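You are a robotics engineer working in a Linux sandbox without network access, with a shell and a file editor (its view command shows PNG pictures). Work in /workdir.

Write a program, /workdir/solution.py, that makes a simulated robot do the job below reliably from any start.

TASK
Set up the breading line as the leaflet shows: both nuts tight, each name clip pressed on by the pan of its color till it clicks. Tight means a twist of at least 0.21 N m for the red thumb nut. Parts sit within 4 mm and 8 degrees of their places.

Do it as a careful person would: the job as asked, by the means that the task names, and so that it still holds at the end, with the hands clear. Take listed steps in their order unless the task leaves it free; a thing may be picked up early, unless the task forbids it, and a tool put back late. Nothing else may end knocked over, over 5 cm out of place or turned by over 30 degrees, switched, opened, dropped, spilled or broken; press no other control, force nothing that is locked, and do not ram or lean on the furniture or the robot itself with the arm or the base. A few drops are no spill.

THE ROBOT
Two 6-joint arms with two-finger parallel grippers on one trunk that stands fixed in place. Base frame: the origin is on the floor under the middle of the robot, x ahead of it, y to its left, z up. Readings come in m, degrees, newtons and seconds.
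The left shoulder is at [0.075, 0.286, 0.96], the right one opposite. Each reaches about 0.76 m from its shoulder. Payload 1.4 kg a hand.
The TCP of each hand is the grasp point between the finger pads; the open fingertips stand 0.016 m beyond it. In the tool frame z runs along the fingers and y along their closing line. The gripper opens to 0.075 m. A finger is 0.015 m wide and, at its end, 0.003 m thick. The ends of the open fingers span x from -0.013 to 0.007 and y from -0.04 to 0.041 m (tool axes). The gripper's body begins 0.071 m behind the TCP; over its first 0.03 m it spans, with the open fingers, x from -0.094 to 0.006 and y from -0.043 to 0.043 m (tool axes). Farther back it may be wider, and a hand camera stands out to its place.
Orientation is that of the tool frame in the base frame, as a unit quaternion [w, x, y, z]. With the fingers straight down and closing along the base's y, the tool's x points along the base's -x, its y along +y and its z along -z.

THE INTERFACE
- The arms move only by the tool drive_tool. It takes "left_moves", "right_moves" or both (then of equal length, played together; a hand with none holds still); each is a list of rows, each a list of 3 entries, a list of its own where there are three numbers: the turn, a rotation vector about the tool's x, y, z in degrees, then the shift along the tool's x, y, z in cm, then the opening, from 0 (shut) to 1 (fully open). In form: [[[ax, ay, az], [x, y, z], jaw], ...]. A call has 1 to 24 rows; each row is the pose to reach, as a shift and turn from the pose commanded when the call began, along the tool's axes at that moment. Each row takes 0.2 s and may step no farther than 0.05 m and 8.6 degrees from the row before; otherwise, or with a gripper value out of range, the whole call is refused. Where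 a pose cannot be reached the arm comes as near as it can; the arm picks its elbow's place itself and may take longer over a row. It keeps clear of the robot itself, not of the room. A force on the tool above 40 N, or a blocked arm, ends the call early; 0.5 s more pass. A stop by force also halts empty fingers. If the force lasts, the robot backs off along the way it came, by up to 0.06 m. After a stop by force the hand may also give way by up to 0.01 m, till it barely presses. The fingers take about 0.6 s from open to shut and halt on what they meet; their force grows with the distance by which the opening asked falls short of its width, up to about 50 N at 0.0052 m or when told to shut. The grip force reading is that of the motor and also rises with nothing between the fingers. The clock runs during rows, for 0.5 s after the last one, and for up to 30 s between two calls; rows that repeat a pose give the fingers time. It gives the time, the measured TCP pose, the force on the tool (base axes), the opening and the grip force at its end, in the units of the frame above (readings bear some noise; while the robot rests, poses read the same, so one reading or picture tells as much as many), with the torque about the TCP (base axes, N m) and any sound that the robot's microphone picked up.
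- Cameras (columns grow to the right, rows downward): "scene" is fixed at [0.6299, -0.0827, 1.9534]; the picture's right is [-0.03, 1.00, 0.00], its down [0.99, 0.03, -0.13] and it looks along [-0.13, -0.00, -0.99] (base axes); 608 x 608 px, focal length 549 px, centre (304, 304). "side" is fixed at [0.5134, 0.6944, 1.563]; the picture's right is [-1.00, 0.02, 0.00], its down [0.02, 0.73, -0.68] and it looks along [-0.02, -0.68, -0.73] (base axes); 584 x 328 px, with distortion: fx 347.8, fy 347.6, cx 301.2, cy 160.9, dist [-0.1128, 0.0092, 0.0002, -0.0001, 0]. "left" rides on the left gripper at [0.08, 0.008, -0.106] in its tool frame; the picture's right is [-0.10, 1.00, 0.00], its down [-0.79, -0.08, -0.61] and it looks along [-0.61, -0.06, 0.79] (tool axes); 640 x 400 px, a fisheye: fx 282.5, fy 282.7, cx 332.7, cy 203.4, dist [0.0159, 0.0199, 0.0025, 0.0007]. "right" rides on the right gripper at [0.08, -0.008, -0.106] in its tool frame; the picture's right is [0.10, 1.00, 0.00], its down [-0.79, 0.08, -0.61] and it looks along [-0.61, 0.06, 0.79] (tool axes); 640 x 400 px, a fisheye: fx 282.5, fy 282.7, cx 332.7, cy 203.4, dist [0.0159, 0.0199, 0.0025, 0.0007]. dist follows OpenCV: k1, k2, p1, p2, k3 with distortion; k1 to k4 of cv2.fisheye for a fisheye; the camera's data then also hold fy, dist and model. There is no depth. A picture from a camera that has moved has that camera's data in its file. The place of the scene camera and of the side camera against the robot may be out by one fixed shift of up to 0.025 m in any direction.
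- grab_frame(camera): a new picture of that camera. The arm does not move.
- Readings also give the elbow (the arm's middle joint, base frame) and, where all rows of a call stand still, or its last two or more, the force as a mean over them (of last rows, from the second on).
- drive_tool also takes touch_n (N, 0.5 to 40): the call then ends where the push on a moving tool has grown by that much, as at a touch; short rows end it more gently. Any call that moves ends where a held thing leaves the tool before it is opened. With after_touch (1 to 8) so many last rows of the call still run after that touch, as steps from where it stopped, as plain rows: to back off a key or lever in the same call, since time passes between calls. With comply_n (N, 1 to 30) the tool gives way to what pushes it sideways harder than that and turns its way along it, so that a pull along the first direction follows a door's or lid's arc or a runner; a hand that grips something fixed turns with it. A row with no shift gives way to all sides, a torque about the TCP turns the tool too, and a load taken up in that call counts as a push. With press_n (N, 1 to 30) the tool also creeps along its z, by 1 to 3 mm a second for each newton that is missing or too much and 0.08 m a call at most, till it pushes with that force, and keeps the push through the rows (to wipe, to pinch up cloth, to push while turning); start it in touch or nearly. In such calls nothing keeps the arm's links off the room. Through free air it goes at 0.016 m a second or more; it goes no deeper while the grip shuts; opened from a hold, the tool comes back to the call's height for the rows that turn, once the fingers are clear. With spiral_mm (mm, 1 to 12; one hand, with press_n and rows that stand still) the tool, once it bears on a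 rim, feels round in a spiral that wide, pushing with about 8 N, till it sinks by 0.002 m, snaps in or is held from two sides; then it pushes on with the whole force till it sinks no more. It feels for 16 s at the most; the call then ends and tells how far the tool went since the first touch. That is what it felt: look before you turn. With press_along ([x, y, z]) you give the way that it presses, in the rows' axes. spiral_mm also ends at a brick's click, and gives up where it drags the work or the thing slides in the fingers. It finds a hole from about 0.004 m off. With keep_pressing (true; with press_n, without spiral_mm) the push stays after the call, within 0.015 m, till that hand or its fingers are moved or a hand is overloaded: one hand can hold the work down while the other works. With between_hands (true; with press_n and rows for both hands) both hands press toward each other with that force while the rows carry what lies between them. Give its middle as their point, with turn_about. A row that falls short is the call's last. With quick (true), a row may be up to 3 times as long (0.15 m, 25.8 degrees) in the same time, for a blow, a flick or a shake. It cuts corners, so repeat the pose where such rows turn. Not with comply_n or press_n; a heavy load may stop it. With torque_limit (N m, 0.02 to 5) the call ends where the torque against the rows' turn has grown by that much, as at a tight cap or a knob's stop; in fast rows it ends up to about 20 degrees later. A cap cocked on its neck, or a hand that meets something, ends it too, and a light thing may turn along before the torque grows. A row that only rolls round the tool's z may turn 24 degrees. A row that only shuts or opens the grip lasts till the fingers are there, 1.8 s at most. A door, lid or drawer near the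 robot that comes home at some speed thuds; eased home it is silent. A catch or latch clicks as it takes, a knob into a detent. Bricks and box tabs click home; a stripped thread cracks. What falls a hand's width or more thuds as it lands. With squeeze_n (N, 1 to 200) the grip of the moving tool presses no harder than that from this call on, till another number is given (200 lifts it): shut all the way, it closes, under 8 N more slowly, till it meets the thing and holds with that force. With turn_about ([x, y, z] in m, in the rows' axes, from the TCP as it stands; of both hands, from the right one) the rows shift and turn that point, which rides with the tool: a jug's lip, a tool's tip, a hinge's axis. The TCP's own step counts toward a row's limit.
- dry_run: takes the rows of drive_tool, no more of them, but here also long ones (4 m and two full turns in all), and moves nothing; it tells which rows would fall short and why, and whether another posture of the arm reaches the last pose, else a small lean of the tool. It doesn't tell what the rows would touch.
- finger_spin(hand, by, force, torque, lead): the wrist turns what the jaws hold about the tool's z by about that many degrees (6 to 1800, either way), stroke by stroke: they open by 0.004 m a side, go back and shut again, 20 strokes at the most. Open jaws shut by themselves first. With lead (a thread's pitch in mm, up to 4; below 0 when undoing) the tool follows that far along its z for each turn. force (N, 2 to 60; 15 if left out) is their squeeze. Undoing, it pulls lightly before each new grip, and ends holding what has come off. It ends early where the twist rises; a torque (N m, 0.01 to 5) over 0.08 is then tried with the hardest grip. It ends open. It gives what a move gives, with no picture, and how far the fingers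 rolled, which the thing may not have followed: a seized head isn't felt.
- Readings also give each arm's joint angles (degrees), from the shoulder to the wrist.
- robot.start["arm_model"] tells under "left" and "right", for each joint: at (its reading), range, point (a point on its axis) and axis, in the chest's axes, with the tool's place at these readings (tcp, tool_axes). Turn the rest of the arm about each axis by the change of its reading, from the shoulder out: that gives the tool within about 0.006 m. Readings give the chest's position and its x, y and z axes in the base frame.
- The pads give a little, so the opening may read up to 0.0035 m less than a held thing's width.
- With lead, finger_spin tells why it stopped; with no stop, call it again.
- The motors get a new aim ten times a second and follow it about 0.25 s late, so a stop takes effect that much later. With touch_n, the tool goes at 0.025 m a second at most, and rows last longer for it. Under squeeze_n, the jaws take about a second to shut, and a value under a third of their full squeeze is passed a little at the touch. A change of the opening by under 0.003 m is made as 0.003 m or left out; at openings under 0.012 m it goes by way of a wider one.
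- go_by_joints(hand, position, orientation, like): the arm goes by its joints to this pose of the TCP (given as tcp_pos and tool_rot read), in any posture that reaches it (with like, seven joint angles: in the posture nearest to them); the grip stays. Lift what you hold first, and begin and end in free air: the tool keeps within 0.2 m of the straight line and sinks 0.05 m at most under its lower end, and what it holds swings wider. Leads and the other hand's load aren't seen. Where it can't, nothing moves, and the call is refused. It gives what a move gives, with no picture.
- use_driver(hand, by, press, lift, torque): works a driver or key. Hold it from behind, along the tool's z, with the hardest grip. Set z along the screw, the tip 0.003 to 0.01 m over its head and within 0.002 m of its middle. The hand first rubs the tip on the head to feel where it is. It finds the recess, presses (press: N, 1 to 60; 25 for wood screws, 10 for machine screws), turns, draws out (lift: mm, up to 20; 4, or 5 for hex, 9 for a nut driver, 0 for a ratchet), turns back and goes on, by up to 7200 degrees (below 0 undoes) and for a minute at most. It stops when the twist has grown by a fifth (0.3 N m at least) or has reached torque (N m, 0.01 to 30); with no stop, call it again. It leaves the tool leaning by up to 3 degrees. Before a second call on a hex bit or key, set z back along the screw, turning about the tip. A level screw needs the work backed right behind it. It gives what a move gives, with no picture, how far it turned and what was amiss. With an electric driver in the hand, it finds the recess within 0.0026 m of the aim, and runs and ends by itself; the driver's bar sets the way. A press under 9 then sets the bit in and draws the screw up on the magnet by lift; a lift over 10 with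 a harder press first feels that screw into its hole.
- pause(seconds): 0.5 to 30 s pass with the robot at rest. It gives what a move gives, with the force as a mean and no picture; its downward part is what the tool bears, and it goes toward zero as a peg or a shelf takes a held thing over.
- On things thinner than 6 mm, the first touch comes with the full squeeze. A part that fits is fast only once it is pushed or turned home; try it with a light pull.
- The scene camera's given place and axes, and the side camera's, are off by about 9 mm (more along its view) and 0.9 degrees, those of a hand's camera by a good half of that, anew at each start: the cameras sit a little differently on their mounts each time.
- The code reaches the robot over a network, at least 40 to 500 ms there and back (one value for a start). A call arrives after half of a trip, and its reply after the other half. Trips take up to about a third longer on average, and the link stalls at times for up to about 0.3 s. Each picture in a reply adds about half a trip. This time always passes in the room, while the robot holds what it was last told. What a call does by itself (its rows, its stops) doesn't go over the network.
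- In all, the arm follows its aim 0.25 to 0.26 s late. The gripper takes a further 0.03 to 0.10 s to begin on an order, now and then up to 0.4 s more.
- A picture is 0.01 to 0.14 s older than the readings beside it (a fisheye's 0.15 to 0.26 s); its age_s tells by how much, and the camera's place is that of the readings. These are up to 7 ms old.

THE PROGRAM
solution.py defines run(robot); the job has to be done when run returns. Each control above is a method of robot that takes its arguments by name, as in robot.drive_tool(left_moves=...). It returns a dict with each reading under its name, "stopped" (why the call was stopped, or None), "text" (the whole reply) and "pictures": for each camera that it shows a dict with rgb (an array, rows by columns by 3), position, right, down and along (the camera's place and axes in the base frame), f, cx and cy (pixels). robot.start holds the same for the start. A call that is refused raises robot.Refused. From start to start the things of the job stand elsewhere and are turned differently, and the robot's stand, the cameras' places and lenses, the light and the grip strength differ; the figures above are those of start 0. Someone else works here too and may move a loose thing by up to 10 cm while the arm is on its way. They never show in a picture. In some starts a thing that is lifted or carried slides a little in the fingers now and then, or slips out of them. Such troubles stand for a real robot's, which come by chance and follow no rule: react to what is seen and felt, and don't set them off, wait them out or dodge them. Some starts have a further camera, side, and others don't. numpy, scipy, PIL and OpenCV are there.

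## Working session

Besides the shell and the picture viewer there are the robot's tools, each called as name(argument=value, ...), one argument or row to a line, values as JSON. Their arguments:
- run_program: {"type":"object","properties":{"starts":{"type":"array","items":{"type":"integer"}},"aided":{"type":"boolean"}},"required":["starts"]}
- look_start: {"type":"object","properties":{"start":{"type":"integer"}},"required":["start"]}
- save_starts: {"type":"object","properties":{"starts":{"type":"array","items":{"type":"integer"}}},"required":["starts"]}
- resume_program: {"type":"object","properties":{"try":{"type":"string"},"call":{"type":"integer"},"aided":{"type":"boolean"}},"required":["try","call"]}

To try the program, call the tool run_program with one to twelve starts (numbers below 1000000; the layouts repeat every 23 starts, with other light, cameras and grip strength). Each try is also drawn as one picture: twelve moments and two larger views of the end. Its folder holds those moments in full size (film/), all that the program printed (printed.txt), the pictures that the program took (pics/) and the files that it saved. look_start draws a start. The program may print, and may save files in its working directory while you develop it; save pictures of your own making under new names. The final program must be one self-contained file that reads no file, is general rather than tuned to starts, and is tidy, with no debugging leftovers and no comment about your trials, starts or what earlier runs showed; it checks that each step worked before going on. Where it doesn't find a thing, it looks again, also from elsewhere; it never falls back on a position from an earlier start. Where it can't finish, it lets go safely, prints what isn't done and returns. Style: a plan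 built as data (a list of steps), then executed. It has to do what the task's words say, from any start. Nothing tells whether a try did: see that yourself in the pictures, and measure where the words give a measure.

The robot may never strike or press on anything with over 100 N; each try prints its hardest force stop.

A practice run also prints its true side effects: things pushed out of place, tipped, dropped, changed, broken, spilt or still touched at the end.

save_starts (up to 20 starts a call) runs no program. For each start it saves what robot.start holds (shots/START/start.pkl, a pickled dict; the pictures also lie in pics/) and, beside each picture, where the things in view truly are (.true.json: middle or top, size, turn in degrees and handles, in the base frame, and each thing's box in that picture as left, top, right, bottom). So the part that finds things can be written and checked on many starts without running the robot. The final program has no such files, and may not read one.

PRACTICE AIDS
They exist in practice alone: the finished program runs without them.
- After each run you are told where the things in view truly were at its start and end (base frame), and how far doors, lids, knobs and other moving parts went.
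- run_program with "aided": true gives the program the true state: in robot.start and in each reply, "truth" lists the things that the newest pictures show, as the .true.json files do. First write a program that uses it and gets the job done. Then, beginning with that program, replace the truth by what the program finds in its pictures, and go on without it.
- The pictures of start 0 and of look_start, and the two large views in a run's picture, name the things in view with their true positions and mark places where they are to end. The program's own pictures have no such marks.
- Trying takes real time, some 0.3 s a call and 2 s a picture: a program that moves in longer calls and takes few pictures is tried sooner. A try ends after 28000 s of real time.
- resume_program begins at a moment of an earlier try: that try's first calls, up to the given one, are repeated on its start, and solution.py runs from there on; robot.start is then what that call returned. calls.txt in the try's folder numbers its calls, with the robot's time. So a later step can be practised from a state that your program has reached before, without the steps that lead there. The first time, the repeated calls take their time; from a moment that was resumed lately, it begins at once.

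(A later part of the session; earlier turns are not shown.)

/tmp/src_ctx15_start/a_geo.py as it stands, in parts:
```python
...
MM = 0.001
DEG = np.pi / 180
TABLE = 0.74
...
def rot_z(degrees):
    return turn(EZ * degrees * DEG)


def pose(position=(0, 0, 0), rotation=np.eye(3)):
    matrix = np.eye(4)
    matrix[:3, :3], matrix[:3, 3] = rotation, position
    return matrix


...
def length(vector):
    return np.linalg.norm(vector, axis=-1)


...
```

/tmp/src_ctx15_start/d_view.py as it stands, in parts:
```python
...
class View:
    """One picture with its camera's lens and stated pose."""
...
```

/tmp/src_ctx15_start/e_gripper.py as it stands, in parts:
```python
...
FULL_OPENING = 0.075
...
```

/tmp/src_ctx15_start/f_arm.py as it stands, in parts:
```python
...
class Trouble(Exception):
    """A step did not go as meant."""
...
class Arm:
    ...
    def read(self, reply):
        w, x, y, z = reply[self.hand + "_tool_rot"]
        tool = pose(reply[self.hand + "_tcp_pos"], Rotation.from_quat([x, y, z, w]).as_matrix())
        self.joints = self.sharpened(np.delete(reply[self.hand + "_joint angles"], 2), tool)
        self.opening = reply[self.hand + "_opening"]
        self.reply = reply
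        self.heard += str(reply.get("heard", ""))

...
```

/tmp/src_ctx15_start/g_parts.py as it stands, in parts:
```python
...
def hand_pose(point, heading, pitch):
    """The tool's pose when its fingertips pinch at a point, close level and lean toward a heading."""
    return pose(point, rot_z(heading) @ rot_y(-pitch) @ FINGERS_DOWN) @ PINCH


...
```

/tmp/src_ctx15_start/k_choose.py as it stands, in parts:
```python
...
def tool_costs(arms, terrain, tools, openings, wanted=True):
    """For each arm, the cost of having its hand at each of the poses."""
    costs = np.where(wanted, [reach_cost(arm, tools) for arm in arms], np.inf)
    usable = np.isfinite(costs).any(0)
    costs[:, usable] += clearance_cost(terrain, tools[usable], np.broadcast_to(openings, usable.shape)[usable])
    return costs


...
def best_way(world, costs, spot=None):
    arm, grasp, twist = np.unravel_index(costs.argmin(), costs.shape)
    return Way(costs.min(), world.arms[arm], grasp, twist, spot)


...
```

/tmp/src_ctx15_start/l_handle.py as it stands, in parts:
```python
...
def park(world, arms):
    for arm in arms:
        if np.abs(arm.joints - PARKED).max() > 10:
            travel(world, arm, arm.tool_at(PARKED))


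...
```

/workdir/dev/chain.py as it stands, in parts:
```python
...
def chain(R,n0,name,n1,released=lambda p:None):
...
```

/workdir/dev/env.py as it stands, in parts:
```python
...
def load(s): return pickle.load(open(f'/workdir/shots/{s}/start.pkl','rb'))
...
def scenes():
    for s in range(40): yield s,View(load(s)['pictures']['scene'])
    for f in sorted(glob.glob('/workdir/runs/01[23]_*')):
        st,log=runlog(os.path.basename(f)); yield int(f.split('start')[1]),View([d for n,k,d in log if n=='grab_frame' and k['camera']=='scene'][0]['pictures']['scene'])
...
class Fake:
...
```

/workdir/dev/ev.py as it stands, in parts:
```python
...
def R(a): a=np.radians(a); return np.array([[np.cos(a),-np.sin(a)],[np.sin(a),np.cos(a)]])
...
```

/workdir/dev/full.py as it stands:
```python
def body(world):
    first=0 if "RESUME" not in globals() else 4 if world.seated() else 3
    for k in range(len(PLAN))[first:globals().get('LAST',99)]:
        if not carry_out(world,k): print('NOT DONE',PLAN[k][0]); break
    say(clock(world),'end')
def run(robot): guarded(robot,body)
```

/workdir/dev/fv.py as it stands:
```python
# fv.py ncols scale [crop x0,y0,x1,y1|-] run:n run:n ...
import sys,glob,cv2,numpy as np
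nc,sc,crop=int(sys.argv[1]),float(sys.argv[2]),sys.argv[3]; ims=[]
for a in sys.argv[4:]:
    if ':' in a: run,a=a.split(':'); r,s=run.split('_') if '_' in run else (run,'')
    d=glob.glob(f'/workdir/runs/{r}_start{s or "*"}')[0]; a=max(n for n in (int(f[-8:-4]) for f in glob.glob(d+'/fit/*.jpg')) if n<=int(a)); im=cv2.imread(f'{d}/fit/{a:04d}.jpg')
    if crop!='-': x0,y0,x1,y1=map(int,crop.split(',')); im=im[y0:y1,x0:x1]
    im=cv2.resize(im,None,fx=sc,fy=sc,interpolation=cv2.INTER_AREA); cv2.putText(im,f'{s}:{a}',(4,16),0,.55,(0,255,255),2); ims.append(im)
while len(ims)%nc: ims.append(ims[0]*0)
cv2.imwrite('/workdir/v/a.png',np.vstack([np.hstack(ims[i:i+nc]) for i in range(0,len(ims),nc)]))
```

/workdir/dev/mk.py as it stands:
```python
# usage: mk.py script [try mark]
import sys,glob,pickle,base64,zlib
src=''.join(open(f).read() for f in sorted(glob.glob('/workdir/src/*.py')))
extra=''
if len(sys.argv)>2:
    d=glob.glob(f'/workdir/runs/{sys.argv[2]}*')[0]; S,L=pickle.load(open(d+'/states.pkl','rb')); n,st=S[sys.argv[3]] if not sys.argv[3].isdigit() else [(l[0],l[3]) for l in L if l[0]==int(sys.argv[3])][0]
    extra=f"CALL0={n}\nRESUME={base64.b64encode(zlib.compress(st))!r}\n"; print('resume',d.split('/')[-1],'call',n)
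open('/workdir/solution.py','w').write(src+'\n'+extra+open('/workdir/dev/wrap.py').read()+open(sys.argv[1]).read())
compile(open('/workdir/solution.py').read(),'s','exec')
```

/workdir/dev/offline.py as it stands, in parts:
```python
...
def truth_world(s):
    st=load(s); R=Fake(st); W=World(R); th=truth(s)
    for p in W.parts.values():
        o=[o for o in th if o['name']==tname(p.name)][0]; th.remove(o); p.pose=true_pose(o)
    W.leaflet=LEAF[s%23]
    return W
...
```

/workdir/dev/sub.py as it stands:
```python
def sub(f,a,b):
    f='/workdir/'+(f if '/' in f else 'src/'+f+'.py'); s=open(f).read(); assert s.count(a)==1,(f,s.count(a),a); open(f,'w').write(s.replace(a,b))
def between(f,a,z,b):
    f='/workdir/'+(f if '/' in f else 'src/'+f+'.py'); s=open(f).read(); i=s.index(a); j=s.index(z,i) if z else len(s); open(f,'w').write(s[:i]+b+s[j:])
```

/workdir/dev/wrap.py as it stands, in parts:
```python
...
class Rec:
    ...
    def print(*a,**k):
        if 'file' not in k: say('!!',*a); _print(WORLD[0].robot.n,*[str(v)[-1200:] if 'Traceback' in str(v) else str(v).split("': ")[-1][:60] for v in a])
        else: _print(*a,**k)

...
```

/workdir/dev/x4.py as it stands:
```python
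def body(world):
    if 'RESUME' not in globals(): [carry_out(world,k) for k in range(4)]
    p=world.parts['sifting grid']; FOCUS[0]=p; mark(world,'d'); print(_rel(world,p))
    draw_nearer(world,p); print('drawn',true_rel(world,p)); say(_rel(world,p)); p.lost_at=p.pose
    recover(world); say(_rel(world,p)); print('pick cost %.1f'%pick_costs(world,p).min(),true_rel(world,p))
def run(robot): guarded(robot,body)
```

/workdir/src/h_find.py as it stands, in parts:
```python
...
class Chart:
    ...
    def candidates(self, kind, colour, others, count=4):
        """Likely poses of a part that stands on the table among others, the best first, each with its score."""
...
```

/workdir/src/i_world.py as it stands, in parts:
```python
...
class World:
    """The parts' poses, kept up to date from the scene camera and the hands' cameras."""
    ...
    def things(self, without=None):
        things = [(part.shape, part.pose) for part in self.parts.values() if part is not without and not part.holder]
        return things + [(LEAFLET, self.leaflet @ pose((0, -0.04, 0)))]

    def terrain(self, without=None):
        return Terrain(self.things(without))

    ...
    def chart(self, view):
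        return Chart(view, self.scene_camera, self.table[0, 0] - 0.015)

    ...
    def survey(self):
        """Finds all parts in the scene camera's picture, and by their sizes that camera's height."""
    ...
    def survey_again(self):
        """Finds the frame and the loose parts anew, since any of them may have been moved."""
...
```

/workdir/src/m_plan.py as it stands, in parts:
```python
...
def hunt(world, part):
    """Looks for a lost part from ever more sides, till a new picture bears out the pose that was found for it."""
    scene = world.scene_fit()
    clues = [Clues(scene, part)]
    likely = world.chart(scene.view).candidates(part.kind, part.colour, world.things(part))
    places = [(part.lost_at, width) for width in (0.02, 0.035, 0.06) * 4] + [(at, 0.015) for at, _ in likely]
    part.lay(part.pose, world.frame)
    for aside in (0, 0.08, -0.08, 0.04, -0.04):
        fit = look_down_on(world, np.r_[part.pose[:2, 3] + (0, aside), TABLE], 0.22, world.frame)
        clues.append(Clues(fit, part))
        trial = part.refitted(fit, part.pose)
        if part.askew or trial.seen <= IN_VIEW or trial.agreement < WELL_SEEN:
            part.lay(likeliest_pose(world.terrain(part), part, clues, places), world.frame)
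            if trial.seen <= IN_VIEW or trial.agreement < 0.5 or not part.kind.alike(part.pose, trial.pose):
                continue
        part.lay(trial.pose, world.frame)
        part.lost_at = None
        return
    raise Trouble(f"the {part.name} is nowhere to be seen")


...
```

View /workdir/v/a.png

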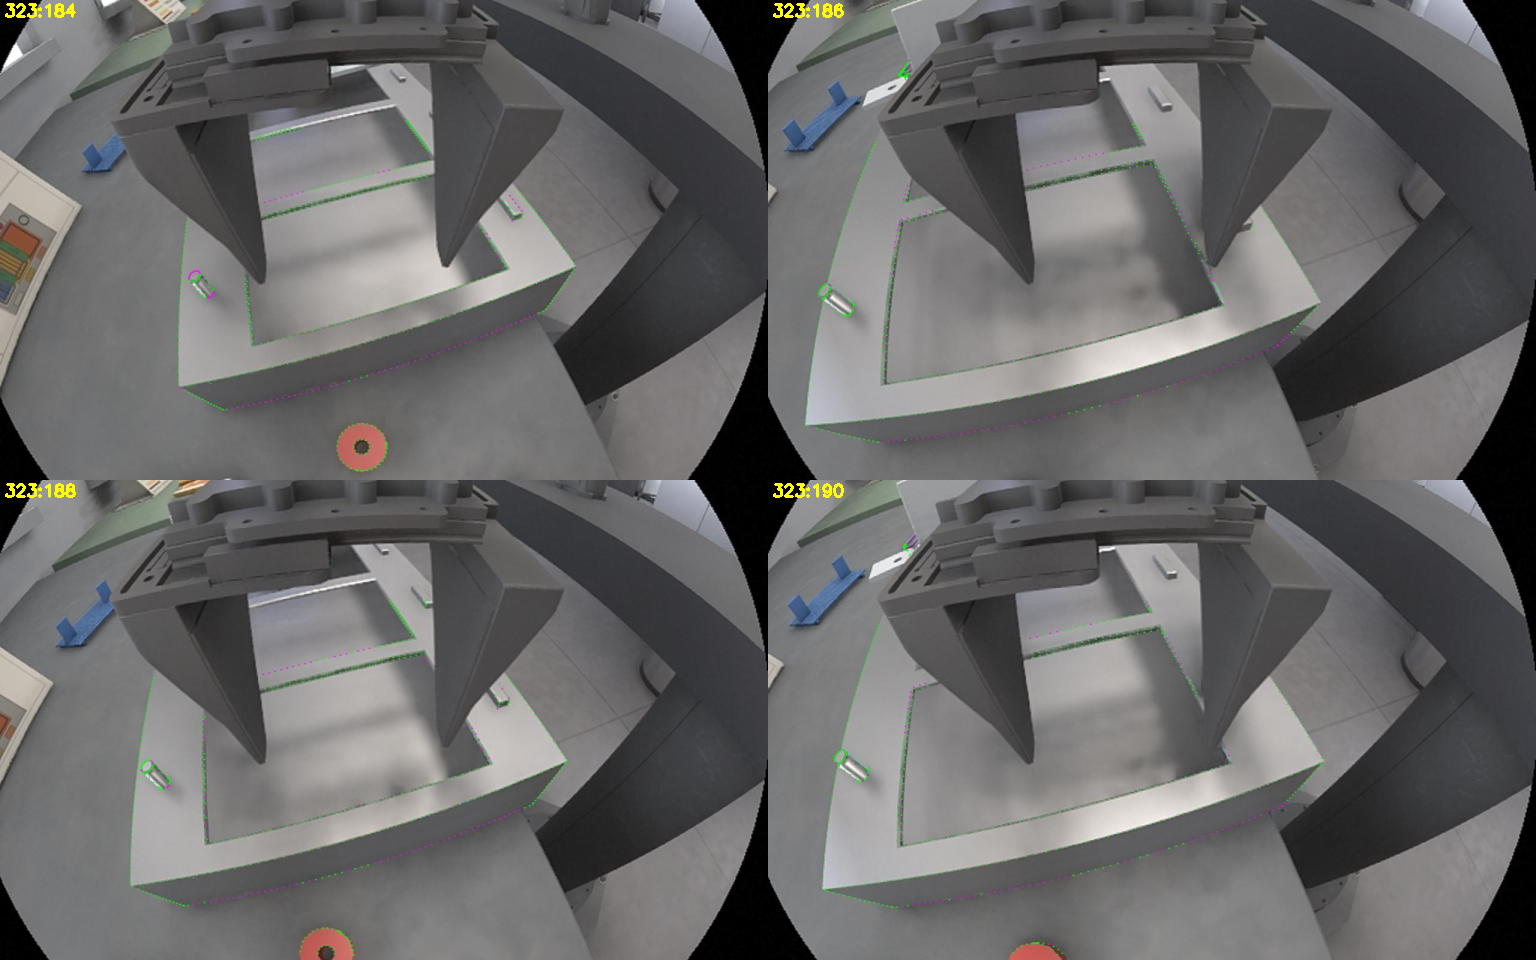

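```bash
cd /workdir && export OMP_NUM_THREADS=1 OPENBLAS_NUM_THREADS=1 && python - <<'E'
exec(open('/workdir/dev/sub.py').read())
between('m_plan','    ways = np.array(list(itertools.product((0, 10, 20, 35), (-0.02,','    park(world, [arm for arm in world.arms if arm is not way.arm])','''    ways = list(itertools.product((0, 10, 20, 35, 50), (0.02, 0.05, 0.08, 0.12, 0.17, 0.24, 0.33), range(-100, 101, 20)))
    views = np.array([hand_pose(point + rot_z(heading) @ (-back, 0, height), heading, pitch) for pitch, back, heading in ways])
    pitch, back, heading = np.transpose(ways)
    costs = pitch / 3 + np.abs(back - 0.055) / 0.03 + 20 * (back - 0.12).clip(0) + 12 * np.sin((heading - along) * DEG) ** 2
    way = best_way(world, (costs + tool_costs(world.arms, world.terrain(), views, FULL_OPENING))[..., None])
    if np.isinf(way.cost):
        raise Trouble("neither hand gets near enough for a look")
''')
E
cat > dev/t_x.py <<'E'
exec(open('/workdir/dev/offline.py').read())
W=truth_world(1); ways = list(itertools.product((0, 10, 20, 35, 50), (0.02, 0.05, 0.08, 0.12, 0.17, 0.24, 0.33), range(-100, 101, 20)))
T=W.terrain()
for point,height in [((x,y,TABLE),h) for x in (.35,.45,.6,.75,.85) for y,h in ((0,.17),(-.45,.22))]:
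    views = np.array([hand_pose(point + rot_z(heading) @ (-back, 0, height), heading, pitch) for pitch, back, heading in ways])
    pitch, back, heading = np.transpose(ways); tc=tool_costs(W.arms, T, views, FULL_OPENING); out=[]
    for k in (0,20,60):
      costs = pitch / 3 + np.abs(back - 0.055) / 0.03 + k * (back - 0.12).clip(0) + 12 * np.sin((heading - 0) * DEG) ** 2
      way = best_way(W, (costs + tc)[..., None]); out.append((ways[way.grasp],round(float(way.cost),1)))
    costs[back>.13]=np.inf; way = best_way(W, (costs + tc)[..., None]); print(point[:2],*out,'old',ways[way.grasp],round(float(way.cost),1))
E
python dev/t_x.py
```

```text
(0.35, 0) ((0, 0.05, 0), 1.5) ((0, 0.05, 0), 1.5) ((0, 0.05, 0), 1.5) old (0, 0.05, 0) 1.5
(0.35, -0.45) ((0, 0.08, 0), 2.6) ((0, 0.08, 0), 2.6) ((0, 0.08, 0), 2.6) old (0, 0.08, 0) 2.6
(0.45, 0) ((0, 0.17, 0), 4.9) ((0, 0.12, -20), 5.1) ((0, 0.12, -20), 5.1) old (0, 0.12, -20) 5.1
(0.45, -0.45) ((10, 0.05, 0), 4.6) ((10, 0.05, 0), 4.6) ((10, 0.05, 0), 4.6) old (10, 0.05, 0) 4.6
(0.6, 0) ((0, 0.24, -20), 9.3) ((10, 0.17, -20), 11.2) ((20, 0.12, -20), 11.3) old (20, 0.12, -20) 11.3
(0.6, -0.45) ((10, 0.17, 0), 9.0) ((20, 0.12, 0), 9.5) ((20, 0.12, 0), 9.5) old (20, 0.12, 0) 9.5
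(0.75, 0) ((10, 0.33, -20), 14.5) ((10, 0.33, -20), 18.7) ((50, 0.12, -20), 20.5) old (50, 0.12, -20) 20.5
(0.75, -0.45) ((10, 0.33, 0), 14.0) ((35, 0.17, 0), 17.3) ((50, 0.12, 0), 18.9) old (50, 0.12, 0) 18.9
(0.85, 0) ((20, 0.33, -20), 20.0) ((20, 0.33, -20), 24.2) ((50, 0.24, 0), 31.1) old (0, 0.02, -100) inf
(0.85, -0.45) ((20, 0.33, -20), 20.5) ((20, 0.33, -20), 24.7) ((50, 0.24, 0), 30.1) old (0, 0.02, -100) inf
```

```bash
cd /workdir && export OMP_NUM_THREADS=1 OPENBLAS_NUM_THREADS=1 && python - <<'E'
exec(open('/workdir/dev/sub.py').read())
sub('m_plan','''    costs = pitch / 3 + np.abs(back - 0.055) / 0.03 + 20 * (back - 0.12).clip(0) + 12 * np.sin((heading - along) * DEG) ** 2
''','''    costs = pitch / 3 + ((back - 0.055) / 0.045) ** 2 + 12 * np.sin((heading - along) * DEG) ** 2
''')
E
python dev/mk.py dev/x4.py 053_start323 d
```

```text
resume 053_start323 call 157
```

resume_program(
  try="053_start323",
  call=157,
  aided=true,
)

```text
start 323: the program ran to its end; ended at 553 s after 33 calls; force stops 0; side effects: none; picture: runs/055_start323/film.png
truly, at the start (base frame, m): breading frame middle [0.603, -0.205, 0.778], turned -91.0 degrees; white breading pan middle [0.579, 0.123, 0.765], turned 6.0 degrees; yellow breading pan middle [0.766, 0.255, 0.765], turned 29.0 degrees; orange breading pan middle [0.432, 0.171, 0.765], turned -1.0 degrees; sifting grid middle [0.804, -0.425, 0.761], turned -23.0 degrees; draining grid middle [0.595, -0.55, 0.761], turned 169.0 degrees; drip bridge middle [0.435, -0.434, 0.755], turned 86.0 degrees; drip bridge middle [0.42, -0.58, 0.755], turned 13.0 degrees; fork cup middle [0.495, -0.629, 0.782], turned -169.0 degrees; splash guard middle [0.443, -0.149, 0.777], turned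 -92.0 degrees; starch name clip middle [0.366, -0.165, 0.747], turned -83.0 degrees; egg name clip middle [0.369, -0.072, 0.747], turned 103.0 degrees; crumbs name clip middle [0.366, -0.276, 0.747], turned 25.0 degrees; red thumb nut middle [0.473, 0.034, 0.748], turned 137.0 degrees; red thumb nut middle [0.437, -0.346, 0.748], turned 158.0 degrees
truly, at the end (base frame, m): breading frame middle [0.442, -0.203, 0.778], turned -89.0 degrees; white breading pan middle [0.579, 0.123, 0.765], turned 6.0 degrees; yellow breading pan middle [0.766, 0.255, 0.765], turned 29.0 degrees; orange breading pan middle [0.432, 0.171, 0.765], turned -1.0 degrees; sifting grid middle [0.746, -0.424, 0.761], turned -22.0 degrees; draining grid middle [0.595, -0.55, 0.761], turned 169.0 degrees; drip bridge middle [0.435, -0.434, 0.755], turned 86.0 degrees; drip bridge middle [0.42, -0.58, 0.755], turned 13.0 degrees; fork cup middle [0.495, -0.629, 0.782], turned -169.0 degrees; splash guard middle [0.457, -0.319, 0.835], turned -171.0 degrees; starch name clip middle [0.352, -0.606, 0.747], turned 91.0 degrees; egg name clip middle [0.142, -0.069, 0.056], turned 73.0 degrees; crumbs name clip middle [0.354, -0.499, 0.747], turned -88.0 degrees; red thumb nut middle [0.473, 0.034, 0.748], turned 137.0 degrees; red thumb nut middle [0.494, -0.513, 0.748], turned 113.0 degrees; wholegrain mustard pot middle [0.505, 1.063, 0.778], turned -90.0 degrees
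157 sifting grid (252.5 360.4 z0.8 yaw-113.2 tilt0.5) 0.00/0 
172 drawn TRUE(254 302 z0 yaw67 tilt0)
190 e 2394, in g
    r=f(*a,**k)
  File "solution.py", line 2136
```

```bash
cd /workdir && cat runs/055_start323/trace.txt | cut -c1-150 | grep -v '^  File\|^    [~r]'; python dev/fv.py 2 0.5 - $(ls runs/055_start323/fit | tail -5 | head -4 | sed 's/.jpg//; s/^0*/055_323:/')
```

```text
!! sifting grid (252.5 360.4 z0.8 yaw-113.2 tilt0.5) 0.00/0 
             look 160 [-1.9  0.  -2.4  0.1  0.1  0.1] frame 0.00/0 sifting grid 0.73/754
             look 166 [-0.6  0.7 -2.3  0.1  0.1  0.1] frame 0.00/0 sifting grid 0.75/690
             look 168 [-0.2  0.8 -1.1  0.   0.1  0.1] frame 0.00/0 sifting grid 0.77/591
!! drawn TRUE(254 302 z0 yaw67 tilt0)
sifting grid (252.4 301.2 z0.4 yaw-113.6 tilt0.6) 0.77/591 TRUE(254 302 z0 yaw67 tilt0)
 172  485s recover 
 177  498s hunt sifting grid
 178  498s    lay sifting grid (253 300 z23 yaw-114 tilt0)
             look 181 [0. 0. 0. 0. 0. 0.] frame 0.00/0 sifting grid 0.77/591
 181  513s   look_down_on -> 
 181  513s    lay sifting grid (251 301 z23 yaw-116 tilt0)
 181  513s   hunt -> sifting grid (251 301 z23 yaw-116 tilt0) TRUE(254 302 z21 yaw67 tilt0)
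 183  520s hunt egg clip
 184  520s    lay egg clip (-933 -120 z7 yaw-1 tilt0)
             look 186 [ 0.1 -0.5 -0.6 -0.3 -0.2 -0.1] frame 0.00/0 egg clip 0.00/0
 186  526s   look_down_on -> 
 186  526s    lay egg clip (-864 -128 z20 yaw-17 tilt51)
             look 188 [ 0.3 -0.5 -0.6 -0.2 -0.2 -0.1] frame 0.00/0 egg clip 0.00/0
 188  535s   look_down_on -> 
 188  535s    lay egg clip (-861 -126 z16 yaw-9 tilt51)
 188  535s    lay egg clip (-863 -130 z20 yaw-18 tilt50)
 188  535s   hunt -> egg clip (-863 -130 z20 yaw-18 tilt50) TRUE(-112 -296 z-684 yaw162 tilt90)
 188  535s move egg clip left p35 h0 t0 cost 6.2 spot 0.35 0.69 0.74
             look 190 [-1.5  0.   0.1 -0.1  0.2  0.1] frame 0.00/0 egg clip 0.03/61
!! e 2394, in g
    if part.askew and not set_aside(world, part):
                          ~~~~~~~~~^^^^^^^^^^^^^
    move(world, part, way)
    pick(world, part, way)
    hover_over(world, arm, part, before, opening)
    part.confirm(in_view=True)
<run_path>.Trouble: the egg clip is not where it was expected
```

View /workdir/v/a.png

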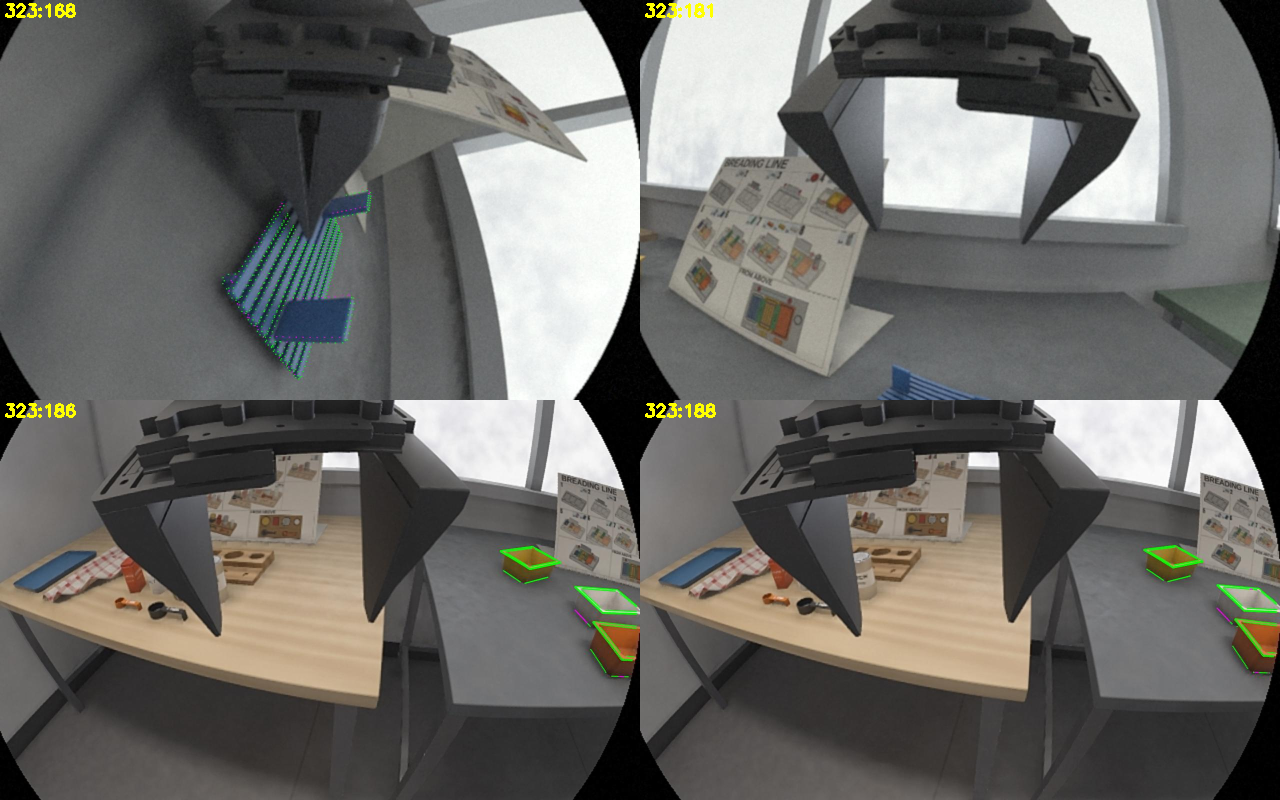

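```bash
cd /workdir && export OMP_NUM_THREADS=1 OPENBLAS_NUM_THREADS=1 && python - <<'E'
exec(open('/workdir/dev/sub.py').read())
sub('m_plan','(0, 10, 20, 35, 50), (0.02,','(0, 10, 20, 35), (0.02,')
sub('m_plan','''+ [(at, 0.015) for at, _ in likely]''','''+ [(at, 0.015) for at, score in likely if score > 0.1]''')
E
cat > dev/t_x.py <<'E'
exec(open('/workdir/dev/chain.py').read())
SC=dict(pickle.load(open('/workdir/scenes.pkl','rb'))); SC.update(pickle.load(open('/workdir/scenes2.pkl','rb'))); ST=load(0)
for k in [k for k in SC if str(k)[-3:] in ('142','323','120','303') and not isinstance(k,int)]:
    pic,T=SC[k]; R=Fake(ST); W=World(R); R.next={'pictures':{'scene':pic}}; W.survey(); true={n:p.pose for n,p in W.parts.items()}
    print(k,'cands',[(n[:3],[round(float(s),2) for a,s in W.chart(View(pic)).candidates(p.kind,p.colour,W.things(p),2)]) for n,p in W.parts.items() if n in('cup','guard','sifting grid','draining grid')])
    for n in ('egg clip','nut 2','cup','bridge 1'): W.parts[n].pose=pose((.05,.06,0))@W.parts[n].pose
    W.survey_again(); print('   ',[(n,round(float(length((p.pose-true[n])[:2,3])/MM)),round(float(p.mark),2)) for n,p in W.parts.items() if length((p.pose-true[n])[:2,3])>.005])
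E
python dev/t_x.py
```

```text
042_start120 cands [('gua', [1.23, 1.02]), ('sif', [0.79, 0.48]), ('dra', [0.61, 0.34]), ('cup', [0.65, 0.33])]
    []
044_start142 cands [('gua', [1.5, 1.18]), ('sif', [0.84, 0.5]), ('dra', [0.62, 0.34]), ('cup', [0.66, 0.25])]
    []
053_start323 cands [('gua', [0.99, 0.72]), ('sif', [0.71, 0.39]), ('dra', [0.56, 0.29]), ('cup', [1.07, 0.28])]
    []
050_start303 cands [('gua', [1.4, 1.09]), ('sif', [0.79, 0.48]), ('dra', [0.62, 0.34]), ('cup', [0.83, 0.21])]
    []
```

```bash
cd /workdir && export OMP_NUM_THREADS=1 OPENBLAS_NUM_THREADS=1 && timeout 400 python dev/smoke.py 1 2>&1 | tail -3; python dev/mk.py dev/full.py; du -sh runs; df -h . | tail -1
```

```text
    return View(self.robot.grab_frame(camera="scene")["pictures"]["scene"])
                ^^^^^^^^^^^^^^^^^^^^^
AttributeError: 'Sim' object has no attribute 'grab_frame'
9.3G	runs
/dev/vda        252G   12G   70G  15% /
```

```bash
cd /workdir && export OMP_NUM_THREADS=1 OPENBLAS_NUM_THREADS=1 && (timeout 400 python dev/smoke.py 2 2>&1 | tail -2 & timeout 400 python dev/smoke.py 17 2>&1 | tail -2; wait); python dev/mk.py dev/full.py
```

```text
   cup right 0 True;stand the fork cup in its hole True 2215 733 62
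check the whole line True 2234 737 62
   cup right 12 False;   cup right 0 True;stand the fork cup in its hole True 2119 655 66
check the whole line True 2141 661 66
```

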